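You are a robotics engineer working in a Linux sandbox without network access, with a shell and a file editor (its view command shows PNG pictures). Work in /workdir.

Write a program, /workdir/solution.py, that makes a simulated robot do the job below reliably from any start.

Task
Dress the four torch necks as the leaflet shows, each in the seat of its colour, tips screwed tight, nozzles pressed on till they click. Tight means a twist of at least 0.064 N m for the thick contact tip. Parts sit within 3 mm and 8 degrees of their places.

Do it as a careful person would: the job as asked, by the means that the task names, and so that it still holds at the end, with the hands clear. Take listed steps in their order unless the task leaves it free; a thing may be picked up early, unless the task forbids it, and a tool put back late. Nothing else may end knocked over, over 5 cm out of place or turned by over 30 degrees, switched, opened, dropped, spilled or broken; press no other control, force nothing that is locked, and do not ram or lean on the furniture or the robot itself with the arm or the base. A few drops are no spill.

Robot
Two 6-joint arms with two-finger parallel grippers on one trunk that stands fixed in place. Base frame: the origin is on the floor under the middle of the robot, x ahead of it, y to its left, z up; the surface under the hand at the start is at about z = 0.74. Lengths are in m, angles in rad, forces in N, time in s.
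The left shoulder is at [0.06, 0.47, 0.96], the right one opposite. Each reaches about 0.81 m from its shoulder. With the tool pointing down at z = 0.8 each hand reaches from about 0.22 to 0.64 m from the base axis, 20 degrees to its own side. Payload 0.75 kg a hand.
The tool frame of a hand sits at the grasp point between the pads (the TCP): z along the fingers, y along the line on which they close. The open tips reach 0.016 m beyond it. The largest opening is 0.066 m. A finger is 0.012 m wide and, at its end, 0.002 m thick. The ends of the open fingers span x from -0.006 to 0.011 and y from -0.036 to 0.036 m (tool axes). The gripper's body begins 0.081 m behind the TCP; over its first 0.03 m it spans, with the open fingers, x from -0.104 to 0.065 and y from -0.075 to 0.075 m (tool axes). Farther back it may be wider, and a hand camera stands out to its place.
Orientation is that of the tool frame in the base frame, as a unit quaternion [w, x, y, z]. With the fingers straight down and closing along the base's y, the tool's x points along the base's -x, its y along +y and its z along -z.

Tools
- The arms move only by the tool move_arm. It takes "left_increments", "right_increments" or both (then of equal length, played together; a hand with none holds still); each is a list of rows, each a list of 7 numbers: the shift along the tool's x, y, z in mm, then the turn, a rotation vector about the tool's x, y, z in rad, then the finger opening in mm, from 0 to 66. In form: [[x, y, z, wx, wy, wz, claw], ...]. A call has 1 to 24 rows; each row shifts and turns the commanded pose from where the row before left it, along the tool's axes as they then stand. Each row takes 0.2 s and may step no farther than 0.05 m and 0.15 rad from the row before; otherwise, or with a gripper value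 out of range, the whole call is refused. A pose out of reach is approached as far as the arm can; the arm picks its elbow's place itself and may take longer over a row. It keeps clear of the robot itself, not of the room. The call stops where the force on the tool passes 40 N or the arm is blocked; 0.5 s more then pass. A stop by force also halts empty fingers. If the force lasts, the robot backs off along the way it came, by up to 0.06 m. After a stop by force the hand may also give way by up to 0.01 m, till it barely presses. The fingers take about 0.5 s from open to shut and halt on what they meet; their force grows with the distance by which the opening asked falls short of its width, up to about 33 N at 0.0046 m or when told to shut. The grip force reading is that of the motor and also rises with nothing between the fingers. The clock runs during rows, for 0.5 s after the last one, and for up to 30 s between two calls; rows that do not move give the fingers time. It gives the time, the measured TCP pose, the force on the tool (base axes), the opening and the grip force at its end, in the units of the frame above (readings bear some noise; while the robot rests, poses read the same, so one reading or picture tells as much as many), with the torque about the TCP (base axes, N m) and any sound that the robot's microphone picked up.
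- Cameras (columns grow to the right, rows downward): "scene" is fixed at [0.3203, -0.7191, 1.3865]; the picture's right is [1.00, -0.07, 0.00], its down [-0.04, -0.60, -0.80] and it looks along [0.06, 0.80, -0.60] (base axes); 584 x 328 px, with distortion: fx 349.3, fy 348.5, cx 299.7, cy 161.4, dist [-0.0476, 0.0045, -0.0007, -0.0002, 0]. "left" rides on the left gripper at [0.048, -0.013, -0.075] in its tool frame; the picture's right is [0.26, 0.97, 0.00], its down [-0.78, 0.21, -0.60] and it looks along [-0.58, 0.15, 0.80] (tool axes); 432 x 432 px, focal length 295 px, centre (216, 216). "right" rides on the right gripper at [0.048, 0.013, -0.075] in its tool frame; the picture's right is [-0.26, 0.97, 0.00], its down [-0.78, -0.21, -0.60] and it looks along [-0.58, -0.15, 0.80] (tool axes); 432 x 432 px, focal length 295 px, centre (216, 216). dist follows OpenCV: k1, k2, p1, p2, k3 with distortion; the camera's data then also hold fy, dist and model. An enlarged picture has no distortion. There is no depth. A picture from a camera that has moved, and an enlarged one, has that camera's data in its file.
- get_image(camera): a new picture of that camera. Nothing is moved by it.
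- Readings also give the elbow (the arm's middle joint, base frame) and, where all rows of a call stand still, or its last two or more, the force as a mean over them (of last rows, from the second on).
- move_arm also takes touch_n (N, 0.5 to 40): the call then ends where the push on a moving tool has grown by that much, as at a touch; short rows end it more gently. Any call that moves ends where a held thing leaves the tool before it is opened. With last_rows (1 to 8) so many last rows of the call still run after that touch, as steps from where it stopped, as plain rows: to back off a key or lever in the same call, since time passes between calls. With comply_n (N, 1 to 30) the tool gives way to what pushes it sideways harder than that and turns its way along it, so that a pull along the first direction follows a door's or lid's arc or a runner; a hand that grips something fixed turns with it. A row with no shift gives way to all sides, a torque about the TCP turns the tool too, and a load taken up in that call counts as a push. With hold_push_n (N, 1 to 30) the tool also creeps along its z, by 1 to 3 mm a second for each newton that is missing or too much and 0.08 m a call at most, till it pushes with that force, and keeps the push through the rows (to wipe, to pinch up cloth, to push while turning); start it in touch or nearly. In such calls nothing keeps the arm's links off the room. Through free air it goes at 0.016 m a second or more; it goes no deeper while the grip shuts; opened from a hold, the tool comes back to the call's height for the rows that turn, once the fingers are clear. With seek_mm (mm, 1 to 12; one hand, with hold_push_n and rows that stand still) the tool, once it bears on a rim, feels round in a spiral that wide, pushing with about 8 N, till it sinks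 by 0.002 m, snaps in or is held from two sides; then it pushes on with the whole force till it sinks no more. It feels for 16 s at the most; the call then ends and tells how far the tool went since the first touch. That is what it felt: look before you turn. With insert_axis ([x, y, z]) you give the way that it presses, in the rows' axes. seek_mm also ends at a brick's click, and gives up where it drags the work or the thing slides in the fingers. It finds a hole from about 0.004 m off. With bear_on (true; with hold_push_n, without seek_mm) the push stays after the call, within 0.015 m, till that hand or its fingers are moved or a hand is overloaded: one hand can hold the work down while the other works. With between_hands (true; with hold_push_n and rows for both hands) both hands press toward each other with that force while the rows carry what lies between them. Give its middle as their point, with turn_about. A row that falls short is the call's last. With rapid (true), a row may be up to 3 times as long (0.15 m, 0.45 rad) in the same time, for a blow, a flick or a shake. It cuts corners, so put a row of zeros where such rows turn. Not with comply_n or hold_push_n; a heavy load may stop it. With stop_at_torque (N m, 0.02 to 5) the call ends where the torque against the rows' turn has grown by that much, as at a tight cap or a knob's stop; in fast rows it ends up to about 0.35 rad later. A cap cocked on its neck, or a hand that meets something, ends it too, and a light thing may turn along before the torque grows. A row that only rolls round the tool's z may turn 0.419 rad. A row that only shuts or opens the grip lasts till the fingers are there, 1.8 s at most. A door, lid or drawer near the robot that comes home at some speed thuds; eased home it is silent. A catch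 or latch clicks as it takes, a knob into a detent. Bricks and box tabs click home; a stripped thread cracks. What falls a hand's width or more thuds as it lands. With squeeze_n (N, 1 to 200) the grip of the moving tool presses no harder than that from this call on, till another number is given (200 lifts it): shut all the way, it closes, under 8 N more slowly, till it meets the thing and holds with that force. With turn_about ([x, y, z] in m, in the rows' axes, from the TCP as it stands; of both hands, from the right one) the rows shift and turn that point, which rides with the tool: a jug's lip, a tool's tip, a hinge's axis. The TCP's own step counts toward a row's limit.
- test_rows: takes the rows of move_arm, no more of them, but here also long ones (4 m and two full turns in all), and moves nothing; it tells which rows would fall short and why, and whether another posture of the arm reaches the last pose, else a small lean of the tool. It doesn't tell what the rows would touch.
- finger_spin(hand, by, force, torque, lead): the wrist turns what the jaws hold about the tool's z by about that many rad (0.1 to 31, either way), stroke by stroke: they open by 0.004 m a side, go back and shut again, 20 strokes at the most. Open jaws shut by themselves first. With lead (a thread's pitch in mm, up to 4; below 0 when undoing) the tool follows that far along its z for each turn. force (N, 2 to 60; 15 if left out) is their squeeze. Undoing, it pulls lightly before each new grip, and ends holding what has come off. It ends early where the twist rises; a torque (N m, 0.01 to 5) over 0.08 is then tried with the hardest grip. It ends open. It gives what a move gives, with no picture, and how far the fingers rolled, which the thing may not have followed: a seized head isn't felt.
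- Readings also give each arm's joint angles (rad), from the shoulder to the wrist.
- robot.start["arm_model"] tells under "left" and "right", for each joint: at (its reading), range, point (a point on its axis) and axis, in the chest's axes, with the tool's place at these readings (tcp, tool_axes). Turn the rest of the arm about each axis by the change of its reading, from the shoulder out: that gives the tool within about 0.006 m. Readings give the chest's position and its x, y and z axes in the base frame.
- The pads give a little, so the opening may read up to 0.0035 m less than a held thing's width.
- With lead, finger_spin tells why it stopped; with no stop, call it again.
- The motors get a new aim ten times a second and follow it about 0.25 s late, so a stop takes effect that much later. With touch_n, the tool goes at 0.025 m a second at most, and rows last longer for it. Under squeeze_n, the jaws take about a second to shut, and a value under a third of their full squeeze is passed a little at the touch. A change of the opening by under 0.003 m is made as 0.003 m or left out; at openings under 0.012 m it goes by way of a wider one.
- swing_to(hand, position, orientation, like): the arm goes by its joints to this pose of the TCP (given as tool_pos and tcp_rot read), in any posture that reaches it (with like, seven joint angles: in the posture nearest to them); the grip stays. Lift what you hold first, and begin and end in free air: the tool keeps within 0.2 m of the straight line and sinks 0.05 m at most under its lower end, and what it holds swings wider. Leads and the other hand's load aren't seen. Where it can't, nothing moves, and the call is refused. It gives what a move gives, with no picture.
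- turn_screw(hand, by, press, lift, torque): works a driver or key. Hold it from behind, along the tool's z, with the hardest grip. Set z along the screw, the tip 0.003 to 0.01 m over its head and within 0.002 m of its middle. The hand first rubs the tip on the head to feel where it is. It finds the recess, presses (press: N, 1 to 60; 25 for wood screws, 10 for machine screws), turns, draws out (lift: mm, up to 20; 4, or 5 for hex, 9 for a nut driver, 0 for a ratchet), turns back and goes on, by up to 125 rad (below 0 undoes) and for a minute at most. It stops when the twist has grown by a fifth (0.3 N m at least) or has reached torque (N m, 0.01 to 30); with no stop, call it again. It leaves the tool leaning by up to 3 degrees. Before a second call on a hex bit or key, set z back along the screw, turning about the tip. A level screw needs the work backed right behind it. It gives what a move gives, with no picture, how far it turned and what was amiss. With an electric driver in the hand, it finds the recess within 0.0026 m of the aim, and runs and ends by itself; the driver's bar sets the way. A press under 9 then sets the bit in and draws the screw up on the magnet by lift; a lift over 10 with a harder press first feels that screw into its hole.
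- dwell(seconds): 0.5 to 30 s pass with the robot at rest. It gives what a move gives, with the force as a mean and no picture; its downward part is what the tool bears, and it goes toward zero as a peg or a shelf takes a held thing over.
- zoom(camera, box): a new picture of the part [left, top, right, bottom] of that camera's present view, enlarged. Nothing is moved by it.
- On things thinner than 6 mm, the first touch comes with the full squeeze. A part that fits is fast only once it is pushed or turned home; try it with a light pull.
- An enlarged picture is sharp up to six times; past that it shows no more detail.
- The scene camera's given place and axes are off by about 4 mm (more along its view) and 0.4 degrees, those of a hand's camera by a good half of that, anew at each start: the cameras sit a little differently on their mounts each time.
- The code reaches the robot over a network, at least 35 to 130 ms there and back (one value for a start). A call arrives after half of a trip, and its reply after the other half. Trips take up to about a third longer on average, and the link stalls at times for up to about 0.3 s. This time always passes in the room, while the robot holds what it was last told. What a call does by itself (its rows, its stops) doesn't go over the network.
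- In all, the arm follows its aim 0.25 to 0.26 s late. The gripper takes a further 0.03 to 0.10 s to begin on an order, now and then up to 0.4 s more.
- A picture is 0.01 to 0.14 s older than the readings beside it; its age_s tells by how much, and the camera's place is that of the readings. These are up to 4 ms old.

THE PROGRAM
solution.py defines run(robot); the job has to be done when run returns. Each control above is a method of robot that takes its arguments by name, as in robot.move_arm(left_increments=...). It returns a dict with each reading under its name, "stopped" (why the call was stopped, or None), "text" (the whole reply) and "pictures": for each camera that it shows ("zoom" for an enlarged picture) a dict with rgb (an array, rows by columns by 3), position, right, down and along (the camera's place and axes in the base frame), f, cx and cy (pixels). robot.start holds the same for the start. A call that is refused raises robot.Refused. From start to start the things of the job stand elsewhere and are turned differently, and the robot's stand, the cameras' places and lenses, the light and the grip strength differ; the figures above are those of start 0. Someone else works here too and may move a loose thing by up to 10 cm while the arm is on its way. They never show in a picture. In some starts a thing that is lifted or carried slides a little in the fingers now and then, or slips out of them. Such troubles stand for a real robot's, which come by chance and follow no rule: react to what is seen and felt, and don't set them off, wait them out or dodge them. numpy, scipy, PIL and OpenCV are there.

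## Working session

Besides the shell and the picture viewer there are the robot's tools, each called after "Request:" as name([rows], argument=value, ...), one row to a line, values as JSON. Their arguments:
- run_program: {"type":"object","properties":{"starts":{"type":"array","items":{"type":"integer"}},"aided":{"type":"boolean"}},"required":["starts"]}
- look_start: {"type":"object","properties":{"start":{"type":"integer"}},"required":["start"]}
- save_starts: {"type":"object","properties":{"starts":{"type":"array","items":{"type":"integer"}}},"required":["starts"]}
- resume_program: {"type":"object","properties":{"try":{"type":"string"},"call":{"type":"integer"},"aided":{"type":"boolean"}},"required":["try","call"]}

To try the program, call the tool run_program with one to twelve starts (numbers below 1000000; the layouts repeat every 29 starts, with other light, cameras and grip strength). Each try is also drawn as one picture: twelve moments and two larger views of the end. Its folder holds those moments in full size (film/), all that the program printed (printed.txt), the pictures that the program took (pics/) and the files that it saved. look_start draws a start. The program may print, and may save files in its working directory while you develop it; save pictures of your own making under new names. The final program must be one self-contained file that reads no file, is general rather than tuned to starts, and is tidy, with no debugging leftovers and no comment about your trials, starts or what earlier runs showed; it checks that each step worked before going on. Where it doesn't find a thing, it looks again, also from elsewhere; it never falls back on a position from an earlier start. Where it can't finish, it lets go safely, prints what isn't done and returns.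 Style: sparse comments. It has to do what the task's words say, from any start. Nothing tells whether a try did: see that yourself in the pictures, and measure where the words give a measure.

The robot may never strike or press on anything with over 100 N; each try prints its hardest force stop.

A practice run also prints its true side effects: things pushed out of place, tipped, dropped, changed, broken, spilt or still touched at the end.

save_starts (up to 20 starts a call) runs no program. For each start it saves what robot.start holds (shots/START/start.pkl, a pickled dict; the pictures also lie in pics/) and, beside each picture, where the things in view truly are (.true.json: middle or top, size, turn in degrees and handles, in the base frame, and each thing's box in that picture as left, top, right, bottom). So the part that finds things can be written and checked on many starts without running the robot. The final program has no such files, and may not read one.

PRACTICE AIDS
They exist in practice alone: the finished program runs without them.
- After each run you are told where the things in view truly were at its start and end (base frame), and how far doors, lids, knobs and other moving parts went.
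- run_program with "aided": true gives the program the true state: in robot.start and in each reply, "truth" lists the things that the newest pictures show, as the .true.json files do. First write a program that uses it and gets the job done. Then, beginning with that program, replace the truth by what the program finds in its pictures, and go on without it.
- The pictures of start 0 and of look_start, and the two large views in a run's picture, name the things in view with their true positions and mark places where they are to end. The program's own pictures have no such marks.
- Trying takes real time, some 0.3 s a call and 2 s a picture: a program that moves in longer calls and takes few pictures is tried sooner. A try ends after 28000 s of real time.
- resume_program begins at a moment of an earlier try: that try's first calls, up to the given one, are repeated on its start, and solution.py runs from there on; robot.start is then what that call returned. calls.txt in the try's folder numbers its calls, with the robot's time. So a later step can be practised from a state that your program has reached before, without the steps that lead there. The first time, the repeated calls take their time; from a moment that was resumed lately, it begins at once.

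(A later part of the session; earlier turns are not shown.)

```bash
cd /workdir && cat src/world.py src/bench.py && cat src/arm.py
```

```text
class Setback(Exception):
    """A move or a check has failed; the job goes on from what can then be seen."""


# A fit or a plan that has no solution raises ValueError.
FAILURES = (Setback, ValueError)


class Station:
    """A seat or a pocket; T is the pose of a neck that stands in it."""

    def __init__(self, place, is_seat):
        self.T, self.is_seat, self.colour = pose(p=place), is_seat, None

    def __repr__(self):
        return f"the {self.colour} seat" if self.is_seat else "the holder"


class Thing:
    """A part: T is its pose in the world, or in the tool frame while it is held."""

    def __init__(self, shape, T, station=None):
        self.shape, self.T, self.station = shape, T, station
        self.colour, self.home, self.clicked, self.proud, self.presses = None, False, False, 0, 0
        self.turn_known = shape not in (NECK, TIP)

    def __repr__(self):
        return f"{self.colour or ''} {self.shape.name}".strip()

    @property
    def middle(self):
        return apply(self.T, self.shape.length / 2 * EZ)

    @property
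    def upright(self):
        return abs(self.T[2, 2]) > 0.8

    @property
    def aloft(self):
        return self.T[2, 3] > RAIL_TOP + 0.035


def box_distance(X, lo, hi):
    d = np.maximum(lo - X, X - hi)
    return np.sqrt((np.maximum(d, 0) ** 2).sum(-1)) + np.minimum(d.max(-1), 0)


def corners(lo, hi):
    return np.column_stack(combinations(*zip(lo, hi)))


class Leaflet:
    """A wedge whose front leans back from the y axis of T, between two values of y."""

    def __init__(self, T, lo, hi, slope=1.05, height=0.27):
        self.T, self.span = T, (lo, hi)
        run = height / np.tan(slope)
        self.corners = apply(T, [(x, y, z) for y in self.span for x, z in ((0, 0), (run, height), (2 * run, 0))])
        self.planes = ConvexHull(self.corners).equations

    def distance(self, X):
        return (X @ self.planes[:, :3].T + self.planes[:, 3]).max(-1)


class World:
    def __init__(self):
        self.boxes = [RAIL, RAIL_LUGS, TIP_REST, HOLDER] + NEIGHBOURS
        self.leaflet = Leaflet(pose(p=(0.085, 0, TABLE)), -0.5, 0.6)
        self.seats = [Station(p - FOOT * EZ, True) for p in SEATS]
        self.pockets = [Station(p, False) for p in POCKETS]
        self.things = [Thing(NECK, s.T, s) for s in self.pockets]
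        # Things that were not found where expected, and those of them that are still kept clear of.
        self.ghosts, self.phantoms = [], []
        self.daring = 0

    @contextlib.contextmanager
    def dare(self, daring):
        """Plans with smaller margins, from 0 to 1: loose things may be nudged, and joints go near their limits."""
        self.daring = daring
        try:
            yield
        finally:
            self.daring = 0

    def stack(self, station):
        return [t for t in self.things if t.station is station]

    def loose(self, shape=None):
        return [t for t in self.things if t.station is None and shape in (None, t.shape)]

    def missing(self, shape):
        return len(self.seats) - sum(t.shape is shape for t in self.things)

    def gaps(self, X, skip=(), floor=TABLE, within=0.035):
        """The distance of each point from the floor and all things; exact up to within."""
        flat = np.reshape(X, (-1, 3))
        out = np.minimum(flat[:, 2] - floor, within)
        i = np.flatnonzero(flat[:, 0] > self.leaflet.corners[:, 0].min() - within)
        out[i] = np.minimum(out[i], self.leaflet.distance(flat[i]))
        low = np.flatnonzero(flat[:, 2] < 0.92 + within)
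        P, d = flat[low], out[low]
        x, y, z = P.T.copy()

        def near(lo, hi):
            return np.flatnonzero((z < hi[2] + within) & (y > lo[1] - within) & (y < hi[1] + within)
                                  & (x > lo[0] - within) & (x < hi[0] + within))
        for lo, hi in self.boxes:
            i = near(lo, hi)
            d[i] = np.minimum(d[i], box_distance(P[i], lo, hi))
        for t in self.things + self.phantoms:
            if t not in skip:
                ends = np.array([t.T[:3, 3], t.T[:3, 3] + t.shape.length * t.T[:3, 2]])
                i = near(ends.min(0) - t.shape.radius, ends.max(0) + t.shape.radius)
                if len(i):
                    give = 0.007 * self.daring * (t.station is None)
                    d[i] = np.minimum(d[i], t.shape.distance((P[i] - t.T[:3, 3]) @ t.T[:3, :3]) + give)
        out[low] = d
        return out.reshape(np.shape(X)[:-1])

    def hidden(self, X, eye, skip=()):
        out = behind_box(X, eye, *RAIL) | behind_box(X, eye, *HOLDER) | behind_box(X, eye, *TIP_REST)
        if not len(X):
            return out
        centre = X.mean(0)
        ray, size = unit(centre - eye), np.linalg.norm(X - centre, axis=1).max()
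        for t in self.things:
            if t not in skip and np.linalg.norm(np.cross(t.middle - eye, ray)) < size + t.shape.length:
                out |= t.shape.covers(t.T, X, eye)
        return out


def fixture_costs(view):
    """Model points of the yellow tip rest and of the labels, each with a map of the distance to its colour."""
    r, g, b = np.moveaxis(view.rgb, -1, 0)
    top = view.rgb.max(-1) + 10
    yellow = (np.minimum(r, g) - b) / top > 0.4
    red = ((r - g) / top > 0.4) & ((g - b) / top < 0.12)
    label = red | ((b - r) / top > 0.25) | ((g - np.maximum(r, b)) / top > 0.18)
    rest = [(-0.115 + x, y, TIP_REST[1, 2]) for x in (-0.01, 0.01) for y in np.linspace(-0.09, 0.09, 14)]
    labels = [c + (x, y, 0) for c in LABELS for x in (-0.003, 0.003) for y in (-0.014, 0, 0.014)]
    around = [c + (x, y, 0) for c in LABELS for x, y in ((0.018, 0.015), (0.018, -0.015), (0, 0.036))]
    out = []
    for X, mask in ((rest, yellow), (labels, label), (around, ~(label | yellow))):
        d = np.minimum(cv2.distanceTransform((~mask).astype(np.uint8), cv2.DIST_L2, 3), 12)
        d[view.blocked > 0] = 7
        out.append((np.array(X), d))
    return out


def mismatch(view, costs, R, p):
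    """The mean colour distance, in pixels, for each of many moves of the fixtures."""
    total = 0
    for X, d in costs:
        uv = view.project(np.einsum("kij,nj->kni", R, X) + p[:, None])
        total = total + np.where(view.free(uv, False), view.sample(d, uv), 7).sum(1)
    return total / sum(len(X) for X, _ in costs)


def search_fixtures(view):
    """The pose of the fixtures in the frame of the view, and the mismatch."""
    costs, best = fixture_costs(view), (None, np.inf)
    centre = view.on_plane(np.array([[view.w / 2, view.h / 2.5]]), TABLE)[0] * (1, 1, 0)
    grid = np.arange(-0.36, 0.361, 0.009)
    p = centre + np.stack(np.meshgrid(grid, grid, [0]), -1).reshape(-1, 3)
    for yaw in np.arange(-0.6, 0.61, 0.06):
        c = mismatch(view, costs, np.broadcast_to(rz(yaw), (len(p), 3, 3)), p)
        if c.min() < best[1]:
            best = pose(rz(yaw), p[c.argmin()]), c.min()
    return best


def turn_to_fixtures(view, span):
    """Turns the camera until the colours of the fixtures lie where the model has them."""
    costs, eye, w = fixture_costs(view), view.T[:3, 3], np.zeros(3)
    for span, n in ((span, 15), (span / 7, 7)):
        g = np.linspace(-span, span, n)
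        W = w + np.stack(np.meshgrid(g, g, g), -1).reshape(-1, 3)
        R = Rotation.from_rotvec(W).as_matrix()
        w = W[(mismatch(view, costs, R, eye - R @ eye) + 15 * (W ** 2).sum(1)).argmin()]
    view.T = pose(rot(-w) @ view.T[:3, :3], eye)


def fit_fixtures(view, hidden, reaches, spread):
    """Fits the camera's pose to the fixtures' edges; gives the information, or None where the fit is poor."""
    start, x = view.T, np.zeros(6)
    E = fixture_edges(start[:3, 3])
    E = E[~hidden(E[:, :3], start[:3, 3])]
    for reach in reaches:
        i, uv, n = view.find_edges(E, reach, nudged(start, x))
        if len(i) < 40:
            return None
        x, r, H = solve(lambda y: ((view.project(E[i, :3], nudged(start, y)) - uv) * n).sum(1),
                        x, spread, 0, max(0.5, reach / 3), 3)
    close = np.abs(r) < 0.7
    if close.sum() < 60 or close.mean() < 0.55:
        return None
    view.T = nudged(start, x)
    return H


class Link:
    """The robot and its newest readings."""

    def __init__(self, robot):
        self.robot, self.now = robot, robot.start

    def call(self, name, **args):
        try:
            reply = getattr(self.robot, name)(**args)
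        except self.robot.Refused as refusal:
            raise Setback(f"a call was refused: {refusal}") from refusal
        if "clock" in reply:
            self.now = reply
        return reply


class Arm:
    """One arm. Joint vectors are readings; poses are true ones in the world frame, by way of the calibration."""

    # Spread of the errors: joint offsets, base pose, tool pose, sag of shoulder, elbow and wrist.
    SPREAD = np.array([.02, .01, .01, .06, .03, .06, .04, .04, .004, .008, .008, .1,
                       .001, .001, .001, .003, .003, .003, .0003, .001, .001])
    SLACK = np.radians([0.28, 0.72, 0.4, 0.15, 0.15, 0.2])
    DEAD = np.radians([0.02, 0.03, 0.04, 0.12, 0.12, 0.3])
    TRUST = np.array([0.7, 0.65, 0.6, 0.4, 0.4, 0.4])
    STIFFNESS = np.array([110, 250, 220, 80, 95, 30])
    DROOP = np.radians([0, 0.7, -0.1, 0.3, 0, 0])

    def __init__(self, link, hand):
        self.link, self.hand = link, hand
        self.origin, self.errors, self.sights = np.eye(4), np.zeros(len(self.SPREAD)), []
        self.lens = View(link.now["pictures"][hand])
        self.mount = self.given_mount = inv(self.read_pose()) @ self.lens.given
        self.claw, self.held, self.width, self.clicks = 66.0, None, 0, 0
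        self.rest = ik(hand, pose(aim(0, 0), SHOULDER[hand] + (0.22, 0, 0.09)), 1)
        self.resync()

    def reading(self, name):
        return self.link.now[f"{self.hand}_{name}"]

    def read_pose(self):
        return pose(Rotation.from_quat(np.roll(self.reading("tcp_rot"), -1)).as_matrix(), self.reading("tool_pos"))

    @property
    def q(self):
        rough = np.delete(self.reading("joint angles"), 2) * SIGN[self.hand]
        q = ik(self.hand, self.read_pose(), np.copysign(1, rough[4]))
        return q if np.abs(q - rough).max() < 0.03 else rough

    @property
    def T(self):
        return self.model(self.q)

    @property
    def shoulder(self):
        return apply(self.origin, SHOULDER[self.hand] + self.errors[6:9])

    def resync(self, lead=0):
        """Infers the commanded joints from the readings and from how far each command leads its joint."""
        self.droop = self.DROOP.copy()
        self.cmd = self.q - self.droop + lead

    def base(self, x):
        s = SHOULDER[self.hand]
        return self.origin @ nudged(pose(p=s), x[6:12]) @ pose(p=-s)

    def bend(self, q, x):
        return x[:6] + gravity_torques(self.hand, q) * (0, x[18], x[19], 0, x[20], 0)

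    def model(self, q, x=None):
        x = self.errors if x is None else x
        return self.base(x) @ fk(self.hand, q + self.bend(q, x)) @ nudged(np.eye(4), x[12:18])

    def reach(self, T, flip=None):
        """The readings at which the tool is truly at T. Without flip, the wrist stays near its present posture."""
        x = self.errors
        if flip is None:
            both = [self.reach(T, f) for f in (1, -1)]
            return both[int(np.abs(both[1] - self.q).sum() < np.abs(both[0] - self.q).sum())]
        q = ik(self.hand, inv(self.base(x)) @ T @ inv(nudged(np.eye(4), x[12:18])), flip)
        return q - self.bend(q, x)

    def add_sight(self, view, information):
        """Takes in a view whose pose was fitted to the fixtures."""
        floor = np.diag([3e-4] * 3 + [1e-3] * 3) ** 2
        weight = np.linalg.cholesky(np.linalg.inv(np.linalg.inv(information + 1e-3 * np.eye(6)) + floor)).T
        self.sights.append((view.q, view.T, weight))
        self.fit_errors()

    def fit_errors(self):
        qs, cameras, weights = map(np.array, zip(*self.sights))

        def residuals(x):
            return (weights @ offset(cameras, self.model(qs, x) @ self.mount)[..., None]).ravel() / 2.5
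        self.errors = solve(residuals, self.errors, self.SPREAD * 2.5, 0, 1, 4, len(qs) < 4)[0]

    def picture(self, box=None):
        if box is None:
            view = self.lens = View(self.link.call("get_image", camera=self.hand)["pictures"][self.hand])
        else:
            view = View(self.link.call("zoom", camera=self.hand, box=box)["pictures"]["zoom"], self.lens.gain)
        view.q, view.opening, view.arm, view.T = self.q, self.reading("opening"), self, self.mount
        view.blocked = view.covered([finger_corners(view.opening, side, FINGER[:4]) for side in (-1, 1)])
        view.T = self.model(view.q) @ self.mount
        return view

    def close_up(self, X, size):
        """An enlarged picture of a patch of the given size around X."""
        lens, camera = self.lens, self.T @ self.mount
        half = np.clip(size / 2 * lens.f[0] / apply(inv(camera), X)[2], lens.w / 12, lens.w / 2 - 1)
        centre = np.clip(lens.project(X, camera), half, lens.w - half)
        return self.picture([*map(float, centre - half), *map(float, centre + half)])

    def fit_mount(self, views, shifts):
        """Places the camera on the hand by the edges of the own fingers, starting from these shifts along each axis."""
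        edges = [finger_edges(v.opening) for v in views]

        def fit(*shift):
            x = offset(self.given_mount, shifted(self.mount, np.array(shift)))
            for reach in (8, 5, 3, 2):
                mount = nudged(self.given_mount, x)
                found = [(v, E, *v.find_edges(E, reach, mount, False)) for v, E in zip(views, edges)]

                def residuals(y):
                    T = nudged(self.given_mount, y)
                    return np.concatenate([((v.project(E[i, :3], T) - uv) * n).sum(1) for v, E, i, uv, n in found])
                x, r, _ = solve(residuals, x, [0.0025] * 3 + [0.003] * 3, 0, max(0.5, reach / 3), 2)
            return np.sum(np.abs(r) < 0.6) / sum(map(len, edges)), nudged(self.given_mount, x)
        share, self.mount = max(map(fit, *combinations(shifts, shifts, shifts)), key=lambda f: f[0])
        return share

    @property
    def slipped(self):
        return self.held is not None and self.reading("opening") < self.width - 0.003

    def send(self, path, **options):
        """Plays a list of commanded joint vectors."""
        poses = fk(self.hand, [self.cmd] + list(path))
        steps = inv(poses[:-1]) @ poses[1:]
        claws = np.full(len(steps), self.claw)
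        rows = np.column_stack([1e3 * steps[:, :3, 3], rotvec(steps[:, :3, :3]), claws]).tolist()
        for i in range(0, len(rows), 24):
            reply = self.link.call("move_arm", **{f"{self.hand}_increments": rows[i:i + 24]}, **options)
            sounds = [line for line in reply["text"].splitlines() if line.startswith("heard")]
            self.clicks += any("snap" in sound or "click" in sound for sound in sounds)
            self.cmd = path[min(i + 24, len(rows)) - 1]
            if reply["stopped"]:
                self.cmd, self.droop = self.q, self.DROOP.copy()
                if "seek_mm" not in options:
                    raise Setback(reply["stopped"])
            if self.slipped:
                raise Setback(f"the {self.held} has slipped")

    def follow(self, targets, step=0.045, force=None, point=(0, 0, 0)):
        """Leads the joints through these readings, with their friction allowed for.

        In touch with something, force is what a point of the tool is to exert at the end.
        """
        if np.isnan(targets).any():
            raise Setback("out of reach")
        path, last, start = [], self.cmd, self.q
        at = start
        for q in targets:
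            move = np.where(np.abs(q - at) > self.DEAD, q - at, 0)
            lead = self.SLACK * np.sign(move)
            taut, at = at - self.droop + lead, at + move
            goals = [taut + move]
            if force is not None:
                goals[0] += (force @ self.base(self.errors)[:3, :3]) @ jacobian(self.hand, at, point) / self.STIFFNESS
            elif np.abs(taut - last).max() > 0.003 and np.abs(move).max() > 0.01:
                goals.insert(0, taut)
            for goal in goals:
                path += list(between(self.hand, last, goal, step, 0.14))
                last = goal
        self.send(path + [last])
        if force is None:
            missed = np.linalg.norm(offset(self.T, self.model(at))[:3])
            if missed > 0.002 and np.linalg.norm(self.reading("ft_force")) > 22:
                self.follow([self.q], force=np.zeros(3))
                raise Setback("the hand has met something")
            seen = self.cmd - self.q + self.droop
            slid = (self.q - start) * np.sign(lead) > self.DEAD
            held = np.clip(seen, -self.SLACK, self.SLACK) - seen
            if np.abs(np.diff([start] + list(targets), axis=0)).sum(0).max() > 0.3:
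                self.resync(lead)
            else:
                self.droop += np.where(slid, self.TRUST * (lead - seen), held)

    def glide(self, T, step=0.02, **options):
        """Moves the tool to T along a straight line."""
        A, targets = self.T, [self.q]
        d = offset(A, T)
        n = int(max(np.linalg.norm(d[:3]) / step, np.linalg.norm(d[3:]) / 0.12)) + 1
        for i in range(1, n + 1):
            both = [self.reach(nudged(A, d * i / n), flip) for flip in (1, -1)]
            targets.append(min(both, key=lambda q: np.abs(q - targets[-1]).sum()))
        self.follow(targets[1:], 1.5 * step, **options)

    def rates(self, point):
        return self.base(self.errors)[:3, :3] @ jacobian(self.hand, self.q, point)

    def home_in(self, point, goal, within, weights=np.eye(3), tries=6):
        """Brings a point of the tool to goal, with as few joints moved as will do."""
        for _ in range(tries):
            e, J = weights @ (goal - apply(self.T, point)), weights @ self.rates(point)
            if np.linalg.norm(e) < within:
                break
            moves = [np.linalg.pinv(J * (*use, 0, 0, 0), 0.02) @ e for use in np.ndindex(2, 2, 2)][1:]
            self.follow([self.q + min(moves, key=lambda m: ((J @ m - e) ** 2).sum() + (np.abs(m) > 1e-9).sum() * 1e-7)])

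    def sink(self, point, mouth, depth):
        """Lowers a point of the tool through mouth by the shoulder alone, so that no other joint can add an error."""
        rate = self.rates(point)[:, 1]
        way = rate / -rate[2]
        self.home_in(point, mouth - 0.004 * way, 0.0004, np.eye(3) + np.outer(way + 0.3 * EZ, EZ))
        for extra in (0, 0.002):
            left = apply(self.T, point)[2] - mouth[2] + depth
            if left > 0.001:
                self.follow([self.q + (left + extra) / -rate[2] * np.eye(6)[1]], 0.006, np.zeros(3))

    def seek(self):
        """Feels round for the hole under what is held, and pushes into it."""
        self.send([self.cmd] * 2, hold_push_n=8, seek_mm=3, insert_axis=(-self.T[2, :3]).tolist())
        load = self.reading("ft_force") @ jacobian(self.hand, self.q, (0, 0, 0))
        self.resync(-load / self.STIFFNESS * (1, 1, 0, 0, 0, 0))

    def grip(self, opening, squeeze=200):
        self.claw = float(np.clip(1e3 * opening, 0, 66))
        self.send([self.cmd] * 2, squeeze_n=squeeze)
        return self.reading("opening")

    def clamp(self):
        """Shuts the fingers gently, so that the hand can give way, and then with all their force."""
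        self.grip(0, 12)
        return self.grip(0)


def between(hand, a, b, step, angle):
    """Joint vectors from a to b whose tool poses are at most a step and an angle apart."""
    n = 1
    while True:
        path = np.linspace(a, b, n + 1)
        poses = fk(hand, path)
        d = offset(poses[:-1], poses[1:])
        over = max(np.linalg.norm(d[:, :3], axis=1).max() / step, np.linalg.norm(d[:, 3:], axis=1).max() / angle,
                   np.abs(path[1] - path[0]).max() / (1.5 * angle))
        if over <= 1:
            return path[1:]
        n = max(n + 1, int(n * over))
```

```bash
cd /workdir && cat src/find.py && cat r2.py && cat off.py rb.py
```

```text
def find_leaflet(views):
    """Triangulates the print on the leaflet and lays a plane through it."""
    sift, marks, points = cv2.SIFT_create(500), [], []
    for v in views:
        far = v.on_plane(np.stack(np.meshgrid(np.arange(v.w), np.arange(v.h)), -1), TABLE)[..., 0] > 0.12
        grey = np.clip(v.rgb.mean(2), 0, 255).astype(np.uint8)
        keys, looks = sift.detectAndCompute(grey, np.uint8(far & (v.blocked == 0)))
        if len(keys) > 20:
            marks.append((v.T[:3, 3], unit(v.rays(np.array([k.pt for k in keys]) + 0.5)), looks))
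    for k, (eye, rays, looks) in enumerate(marks):
        for other_eye, other_rays, other_looks in marks[:k]:
            matches = cv2.BFMatcher().knnMatch(looks, other_looks, 2)
            pairs = [(a.queryIdx, a.trainIdx) for a, b in matches if a.distance < 0.75 * b.distance]
            if pairs:
                a, b, gap = rays[np.array(pairs)[:, 0]], other_rays[np.array(pairs)[:, 1]], other_eye - eye
                n = np.cross(a, b)
                size = np.maximum(np.linalg.norm(n, axis=1), 1e-6)
                X = eye + a * ((np.cross(gap, b) * n).sum(1) / size ** 2)[:, None]
                meet = (size > 0.15) & (np.abs(n @ gap) < 0.002 * size)
                points += list(X[meet & (X[:, 2] > TABLE + 0.015) & (X[:, 0] > 0.1)])
    if len(points) < 60:
        return None
    P, best = np.array(points), []
    for a, b, c in np.random.default_rng(0).choice(P, (400, 3)):
        n = np.cross(b - a, c - a)
        if np.linalg.norm(n) > 1e-4 and abs(unit(n)[0]) > 0.6:
            best = max(best, P[np.abs((P - a) @ unit(n)) < 0.003], key=len)
    if len(best) < 50:
        return None
    middle = best.mean(0)
    n = np.linalg.svd(best - middle, full_matrices=False)[2][2]
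    n *= -np.sign(n[0])
    R, slope = rz(np.arctan2(-n[1], -n[0])), np.arccos(n[2])
    T = pose(R, middle - (middle[2] - TABLE) * (EZ + R[:, 0] / np.tan(slope)))
    y = np.sort(apply(inv(T), best)[:, 1])
    left = leaflet_side(views, T, slope, min(y[2], y[-3] - LEAFLET_WIDTH), max(y[-3], y[2] + LEAFLET_WIDTH))
    return Leaflet(T, left - 0.004, left + LEAFLET_WIDTH + 0.004, slope)


def leaflet_side(views, T, slope, lo, hi):
    """Where, between lo and hi, the bright board begins."""
    y, up = np.meshgrid(np.arange(lo - 0.01, hi + 0.01, 0.002), np.arange(0.02, 0.13, 0.005))
    X, steps, n = apply(T, np.dstack([up * np.cos(slope), y, up * np.sin(slope)])), 0, round(LEAFLET_WIDTH / 0.002)
    for v in views:
        uv = v.project(X)
        seen = v.free(uv.reshape(-1, 2)).reshape(y.shape) & (v.depth(X) > 0.05)
        light = np.where(seen, np.log(v.sample(v.rgb, uv).mean(-1) + 12), np.nan)
        steps = steps + np.nansum(np.clip(light[:, 2:] - light[:, :-2], -0.15, 0.15), 0)
    return y[0, 1 + np.argmax(steps[:-n] - steps[n:])]


def warmth(rgb):
    """How much each pixel looks like copper or like the orange of the rings."""
    r, g, b = np.moveaxis(rgb, -1, 0)
    hue, strength = (g - b) / np.maximum(r - b, 1), np.clip(((r - b) / (r + 12) - 0.16) / 0.16, 0, 1)
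    return strength * np.clip((0.68 - hue) / 0.08, 0, 1) * np.clip((hue - 0.06) / 0.06, 0, 1)


class Overview:
    """Maps of a patch of the table, merged from several views: warmth, local lightness, detail, lightness."""

    CELL = 0.0015

    def __init__(self, world, views, area, floor=TABLE):
        self.floor, self.sources = floor, []
        self.xy = np.stack(np.meshgrid(*(np.arange(a, b, self.CELL) for a, b in area.T), indexing="ij"), -1)
        solids = [world.leaflet.corners] + [corners(*b) for b in world.boxes[:4] if b[1, 2] > floor + 0.002]
        solids += [apply(t.T, t.shape.shell) for t in world.things if t.station is not None]
        for v in views:
            free = 1 - v.covered(solids)
            grey = np.log(v.rgb.mean(2) + 12)
            light = grey - np.log(cv2.medianBlur(np.clip(v.rgb.mean(2), 0, 255).astype(np.uint8), 51) + np.float32(12))
            smooth = cv2.GaussianBlur(grey, (0, 0), 0.8)
            detail = cv2.dilate(smooth, np.ones((5, 5))) - cv2.erode(smooth, np.ones((5, 5)))
            usual = np.percentile(grey[free > 0], 60) if free.any() else 0
            layers = np.dstack([warmth(v.rgb), 2.5 * light, np.maximum(6 * detail - 0.4, 0), 2 * (grey - usual)])
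            self.sources.append((v, np.float32(np.clip(layers, -1, 1) * free[..., None]), np.float32(free)))

    def at(self, height):
        X = np.dstack([self.xy, np.full(self.xy.shape[:2], self.floor + height)])
        total, weights = 0, 0.02
        for v, layers, free in self.sources:
            d, uv = v.T[:3, 3] - X, v.project(X)
            weight = np.float32((d[..., 2] ** 2 / (d ** 2).sum(-1)) ** 2 * (v.depth(X) > 0.05))
            total = total + v.sample(layers, uv, cv2.BORDER_CONSTANT) * weight[..., None]
            weights = weights + v.sample(free, uv, cv2.BORDER_CONSTANT) * weight
        return total / weights[..., None]


def band(u, v, u0, u1, r0, r1):
    return (u > u0) & (u < u1) & (np.abs(v) < r0 + (r1 - r0) * (u - u0) / (u1 - u0))


def patterns(shape, upright, yaw):
    """Height and terms (map, weight, region) that tell a part in the maps; regions are given in mm."""
    n = int((shape.length / 2 + 0.02) / Overview.CELL)
    x, y = 1e3 * Overview.CELL * np.mgrid[-n:n + 1, -n:n + 1]
    r, u, v = np.hypot(x, y), x * np.cos(yaw) + y * np.sin(yaw), y * np.cos(yaw) - x * np.sin(yaw)
    if shape is RING and upright:
        return 0.009, [(0, 1, (r > 11) & (r < 15)), (0, -0.6, r < 7), (0, -0.6, (r > 19) & (r < 23))]
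    if shape is RING:
        return 0.018, [(0, 1.2, band(u, v, -6, 6, 14, 14)), (0, -1, (r > 23) & (r < 28))]
    if shape is DIFFUSER and upright:
        return 0.019, [(1, 0.9, (r > 7.5) & (r < 10)), (1, -0.5, r < 6.3), (1, -0.4, (r > 11.3) & (r < 13.5)),
                       (0, -1, r < 11)]
    if shape is DIFFUSER:
        return 0.012, [(3, 2.1, r < 8), (3, -2.1, band(u, v, 14, 20, 6, 8)), (0, -1, r < 11)]
    if shape is NOZZLE and upright:
        return 0.06, [(0, 1, (r > 8) & (r < 11)), (0, -1, (r > 17) & (r < 21))]
    if shape is TIP:
        return 0.006, [(0, 1, band(u, v, -16, 16, 4.5, 4.5)),
                       (0, -1.5, band(u, v, -23, 23, 12, 12) & ~band(u, v, -19, 19, 8, 8))]
    if shape is NOZZLE:
        cone = band(u, v, 13, 32, 12, 9)
        return 0.013, [(0, 0.7, cone), (0, -0.7, band(u, v, -5, 40, 20, 17) & ~band(u, v, 9, 36, 16, 13)),
                       (2, 0.4, band(u, v, -32, 8, 12, 12))]
    body, near, far = (band(u, v, -67 - d, 67 + d, 14 + d, 14 + d) for d in (0, 6, 12))
    return 0.014, [(2, 0.9, body), (0, -1, body), (2, -0.9, far & ~near)]


def resting(shape, upright, xy, yaw, floor=TABLE):
    """The pose of a part with its middle over xy; a lying one points its top toward yaw."""
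    if upright:
        return pose(p=(*xy, floor))
    R = rz(yaw) @ ry(np.pi / 2)
    return pose(R, np.array((*xy, floor + shape.radius)) - R[:, 2] * shape.length / 2)


def candidates(overview, shape, upright):
    """The likeliest poses of a kind of part, each with its score."""
    yaws = [0] if upright else np.arange(0, 6.28 if shape in (NOZZLE, DIFFUSER) else 3.14, np.pi / 12)
    maps, scores = overview.at(patterns(shape, upright, 0)[0]), []
    for yaw in yaws:
        kernels = collections.defaultdict(float)
        for k, weight, region in patterns(shape, upright, yaw)[1]:
            kernels[k] += weight * region / region.sum()
        scores.append(sum(cv2.filter2D(maps[..., k].copy(), -1, np.float32(kernel), borderType=cv2.BORDER_CONSTANT)
                          for k, kernel in kernels.items()))
    # A lying diffuser shows no turn in the maps, but is lighter than the table on all sides.
    best, turn_of = np.percentile(scores, 15 if shape is DIFFUSER else 100, 0), np.argmax(scores, 0)
    peaks = np.argwhere((best >= cv2.dilate(best, np.ones((13, 13)))) & (best > 0.3))
    return [(best[k], resting(shape, upright, overview.xy[k], yaws[turn_of[k]], overview.floor))
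            for k in sorted(map(tuple, peaks), key=lambda k: -best[k])[:12]]


# Kinds of part and whether they stand: as they are laid out, and as they may fall.
USUAL = ((RING, True), (NOZZLE, False), (DIFFUSER, True), (TIP, False))
FALLEN = ((NECK, False), (NOZZLE, True), (DIFFUSER, False), (RING, False))


def clearness(world, view, thing):
    X, eye = apply(thing.T, thing.shape.shell[::5]), view.T[:3, 3]
    seen = view.free(view.project(X)) & (view.depth(X) > 0.05) & ~world.hidden(X, eye)
    return seen.mean() ** 2 / np.linalg.norm(thing.middle - eye)


def is_taken(world, thing):
    axis = apply(thing.T, np.outer((0.25, 0.5, 0.75), thing.shape.length * EZ))
    axis[:, 2] = apply(thing.T, thing.shape.shell)[:, 2].min() + 0.006
    return world.gaps(axis, world.phantoms, 0).min() < 0.4 * min(thing.shape.radius, thing.shape.length / 2)


def verified(world, views, overview, shape, upright):
    """The candidates for a kind of part, fitted to their edges, each with its merit; the best first."""
    found = []
    for score, T in candidates(overview, shape, upright):
        thing = Thing(shape, T)
        afloat = world.gaps(np.append(thing.middle[:2], overview.floor - 0.001)) > 0
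        if not afloat and not is_taken(world, thing):
            best = sorted(views, key=lambda v: -clearness(world, v, thing))[:3]
            fitted, share, _ = fit_on_table(shape, T, [sight(world, v) for v in best], (4, 2, 1.5), False)
            thing.T = fitted if share > 0.4 else T
            doubts = sum(g.shape is shape and np.linalg.norm(g.middle - thing.middle) < 0.012 for g in world.ghosts)
            found.append((score + share - 0.15 * doubts, thing))
    return sorted(found, key=lambda f: -f[0])


def find_parts(world, views, needed):
    """Adds the loose parts that the views show with the needed merit, up to four of a kind."""
    tops = [(box[:, :2] + [[-0.03], [0.03]], box[1, 2]) for box in (RAIL, HOLDER, TIP_REST)]
    for area, floor in [(WORK_AREA, TABLE)] + tops:
        overview = None
        for shape, upright in USUAL + FALLEN:
            if world.missing(shape):
                overview = overview or Overview(world, views, area, floor)
                for merit, thing in verified(world, views, overview, shape, upright):
                    if merit > needed and world.missing(shape) and not is_taken(world, thing):
                        thing.turn_known &= merit > 1.2 and (shape, upright) in USUAL
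                        world.things.append(thing)


def colour_of(world, views, points):
    """The hue shares of the points that points(eye) gives, over all views that show them."""
    seen = [np.zeros((0, 3))]
    for v in views:
        X = points(v.T[:3, 3])
        X = X[v.free(v.project(X)) & (v.depth(X) > 0.05) & ~world.hidden(X, v.T[:3, 3])]
        if len(X):
            seen.append(v.sample(v.rgb, v.project(X)))
    seen = np.vstack(seen)
    if len(seen) < 6:
        raise Setback("a colour cannot be seen")
    return np.median(seen / seen.sum(1, keepdims=True), 0)


def read_colours(world, views):
    """Names the seats by their labels and gives each neck the name of the label that is most like it."""
    names = {"white": (1, 1, 1), "red": (4, 1, 1), "green": (1, 2.5, 1.3), "blue": (1, 1.8, 4)}
    necks = [t for t in world.things if t.shape is NECK]
    labels = [colour_of(world, views, lambda eye: c + np.outer((-0.01, 0, 0.01), EY)) for c in LABELS]
    sleeves = [colour_of(world, views, lambda eye: apply(t.T, np.outer((0.036, 0.044, 0.052, 0.06), EZ))
                         + 0.0135 * unit((eye - t.middle) * (1, 1, 0))) for t in necks]

    def pairs(a, b):
        return zip(*linear_sum_assignment(np.linalg.norm(np.array(a)[:, None] - np.array(b), axis=-1)))
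    for i, j in pairs(labels, [np.divide(c, sum(c)) for c in names.values()]):
        world.seats[i].colour = list(names)[j]
    for i, j in pairs(sleeves, labels):
        necks[i].colour = world.seats[j].colour

DROP = [None]; SEEN = []; LOST = collections.Counter(); OTHERS = {}; NECKS = {}
_call2 = Link.call
def _dropping(self, name, **k):
    if DROP[0] is not None and name == 'move_arm':
        key = next(x for x in k if 'increments' in x); rows = k[key]
        for r in rows[max(int(DROP[0] * len(rows)), 1):]: r[6] = min(r[6] + DROP[1], 66)
        rows += [[0] * 6 + [rows[-1][6]]] * min(2, 24 - len(rows))
        r = _call2(self, name, **k); DROP[0] = None
        raise Setback('dropped on purpose')
    r = _call2(self, name, **k)
    if name == 'get_image' and 'truth' in r: SEEN.append(r['truth'])
    return r
Link.call = _dropping
World.missing = lambda s, shape: max(4 - LOST[shape] - sum(t.shape is shape for t in s.things), 0)
_loose = World.loose
def odd(world, shape):
    P = _loose(world, shape)
    return max(P, key=lambda t: min([np.linalg.norm(t.middle - p) for p in OTHERS[shape]] + [1]), default=None)
World.loose = lambda s, shape=None: [odd(s, shape)] if shape in OTHERS and _loose(s, shape) else _loose(s, shape)
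def campaign(job, rng, shapes, n):
    w = job.world
    for shape in shapes:
        OTHERS.clear(); parts = _loose(w, shape)
        for k in range(n):
            if not _loose(w, shape): break
            if shape not in OTHERS:
                parts = _loose(w, shape); OTHERS[shape] = [t.middle for t in parts[1:]]
            seats = [s for s in w.seats if not job.part_on(s, shape)]; seat = seats[rng.integers(len(seats))]
            wanted = np.array([[station_stances(w, a, shape, seat, GRASPS[shape], AZIMUTHS[::2])[0].min(-1) for a in job.arms]])
            n0 = len(LOG)
            def step():
                if job.holder(): return False
                job.fetch(shape, wanted); return True
            try: job.persist(step, shape)
            except Setback as e:
                t = odd(w, shape); print('  CANNOT TAKE', shape.name, e, t and mm(t.middle, 0), '#%d' % n0); job.recover()
                if job.holder(): return
                OTHERS.clear(); break
            arm = job.holder(); job.check_hold(arm, [arm.picture()])
            costs, flips = putting_stances(w, arm, [seat]); j = costs[0].argmin()
            goal = arm.reach(seat.T @ pose(rz(AZIMUTHS[j]), (LEVELS[shape][0] + 0.015) * EZ) @ inv(arm.held.T), flips[0, j]) if costs.min() < 50 else arm.rest
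            DROP[:] = rng.uniform(0.05, 1), arm.width * 1e3 + 8; f = DROP[0]
            try: job.travel(arm, goal)
            except Setback: pass
            arm.held = None; arm.claw = DROP[1]; arm.cmd = arm.q; arm.resync(); job.trouble = None; job.stale = True; SEEN.clear(); n1 = len(LOG)
            note('DROPPED', shape.name)
            before = [t for t in w.things if t.station]
            try: job.persist(lambda: False)
            except Setback as e: print('  survey failed', e)
            t = next((t for t in w.things if t.station and t not in before), None) or (odd(w, shape) if not w.missing(shape) else None)
            true = {}; E = [e for L in SEEN for e in (L if isinstance(L, list) else L.get('things', []))]
            NECKS.update({e['name'].split()[0]: complex(*e['centre'][:2]) for e in E if 'neck' in e['name']})
            A, B = (NECKS[w.seats[i].colour] for i in (0, 3))
            for e in E:
                if shape.name in e['name']:
                    z = (complex(*e['centre'][:2]) - (A + B) / 2) / ((A - B) / abs(A - B)) * 1j; p = np.array((z.real, z.imag, e['centre'][2]))
                    if min([np.linalg.norm((p - o)[:2]) for o in OTHERS[shape] + [x.middle for x in before if x.shape is shape]] + [1]) > 0.008: true[(*mm(p, 0).astype(int).tolist(), e.get('tilt'))] = 1
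            print('%s #%d take %d survey %d at %.2f ->' % (shape.name, n1, n1 - n0, len(LOG) - n1, f), t and '%s %s %.1f' % (t.station or '', mm(t.middle, 0).astype(int), t.T[2, 2]), 'true', *list(true)[-2:])
            if t is None:
                LOST[shape] += 1; del OTHERS[shape]; w.phantoms = []
            elif t.station: del OTHERS[shape]
def run(robot):
    try:
        job = resumed(robot, STATE)
        campaign(job, np.random.default_rng(SEED), SHAPES, N)
    except Exception:
        traceback.print_exc(file=sys.stdout)
SEED, N, SHAPES = 2, 8, [RING, DIFFUSER, TIP, NOZZLE]
STATE = '/workdir/runs/047_start32/state0280.pkl'
import numpy as np,cv2,pickle,sys
exec(open('/workdir/lib.py').read())
from mont import mont
def facing(v,X,half,hz,res):
    """rectify onto the vertical plane through X that faces the camera"""
    d=X-v.T[:3,3]; U=unit(np.cross(d,EZ))
    us=np.arange(-half,half,res); zs=np.arange(hz[1],hz[0],-res)
    P=X*(1,1,0)+us[None,:,None]*U+zs[:,None,None]*EZ
    im=np.clip(v.sample(v.rgb,v.project(P),cv2.BORDER_CONSTANT),0,255).astype('u1')[...,::-1].copy()
    for t in np.arange(-np.floor(half/.002),half/.002)*.002:
        k=int(round((t+half)/res)); big=round(t*1000)%10==0; cv2.line(im,(k,0),(k,12 if big else 6),(0,255,255))
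        if big: cv2.putText(im,'%d'%round(t*1000),(k-8,24),0,0.35,(0,255,255))
    for t in np.arange(np.ceil(hz[0]/.002),hz[1]/.002)*.002:
        k=int(round((hz[1]-t)/res)); big=round(t*1000)%10==0; cv2.line(im,(0,k),(12 if big else 6,k),(0,255,255))
        if big: cv2.putText(im,'%d'%round(t*1000),(13,k+3),0,0.35,(0,255,255))
    return im
def img(v,s=1): return draw(v,np.zeros((0,10)),s)
def flat(v,X,yaw,hu,hv,res):
    U=rz(yaw)[:,0]; V=rz(yaw)[:,1]
    us=np.arange(-hu,hu,res); vs=np.arange(hv,-hv,-res)
    P=X+us[None,:,None]*U+vs[:,None,None]*V
    im=np.clip(v.sample(v.rgb,v.project(P),cv2.BORDER_CONSTANT),0,255).astype('u1')[...,::-1].copy()
    for t in np.arange(-np.floor(hu/.001),hu/.001)*.001:
        k=int(round((t+hu)/res)); big=round(t*1000)%5==0; cv2.line(im,(k,0),(k,12 if big else 6),(0,255,255))
        if big: cv2.putText(im,'%d'%round(t*1000),(k-8,24),0,0.35,(0,255,255))
    for t in np.arange(-np.floor(hv/.001),hv/.001)*.001:
        k=int(round((hv-t)/res)); big=round(t*1000)%5==0; cv2.line(im,(0,k),(12 if big else 6,k),(0,255,255))
        if big: cv2.putText(im,'%d'%round(t*1000),(13,k+3),0,0.35,(0,255,255))
    return im
import json,glob,re,os,time
exec(open('off.py').read())
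def mrows(p):
    out=[]
    for l in open(p):
        m=re.match(r'#(\d+) [\d.]+ ([lr]) n\d+ p \[.*?\] q \[(.*?)\].* op ([\d.]+)',l)
        if m: out.append(dict(n=int(m[1]),h=dict(l='left',r='right')[m[2]],q=np.radians(np.array(m[3].split(),float)),op=float(m[4])))
    return out
def rebuild(R,job,a,b):
    """wide views between the program's calls a and b"""
    M=mrows(R+'/moves.txt'); V=[]
    calls={int(l.split()[0]):l.split()[3] for l in open(R+'/calls.txt') if l.split()[0].isdigit() and len(l.split())>3}
    files=sorted([f for f in glob.glob(R+'/pics/*.json') if not os.path.basename(f).startswith('000')],key=lambda f:int(os.path.basename(f).split('_')[0]))
    ns=[n for n,c in sorted(calls.items()) if c in('get_image','zoom')][-len(files):]
    off=max(n for n,c in calls.items() if c=='move_arm')-M[-1]['n']
    for n,f in zip(ns,files):
        hand=os.path.basename(f).split('_',1)[1][:-5]; n-=off
        if hand not in HANDS or not a<=n<=b: continue
        arm=job.arms[hand=='right']; pic=json.load(open(f)); pic['rgb']=cv2.imread(f[:-4]+'png')[...,::-1]
        v=View(pic); last=[r for r in M if r['n']<n and r['h']==hand][-1]
        v.q=ik(arm.hand,v.given@inv(arm.given_mount),np.sign(last['q'][4])); v.opening=last['op']; v.arm=arm; v.T=arm.mount
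        v.blocked=v.covered([finger_corners(v.opening,s,FINGER[:4]) for s in (-1,1)]); v.T=arm.model(v.q)@arm.mount; v.call=n; V.append(v)
    return V
```

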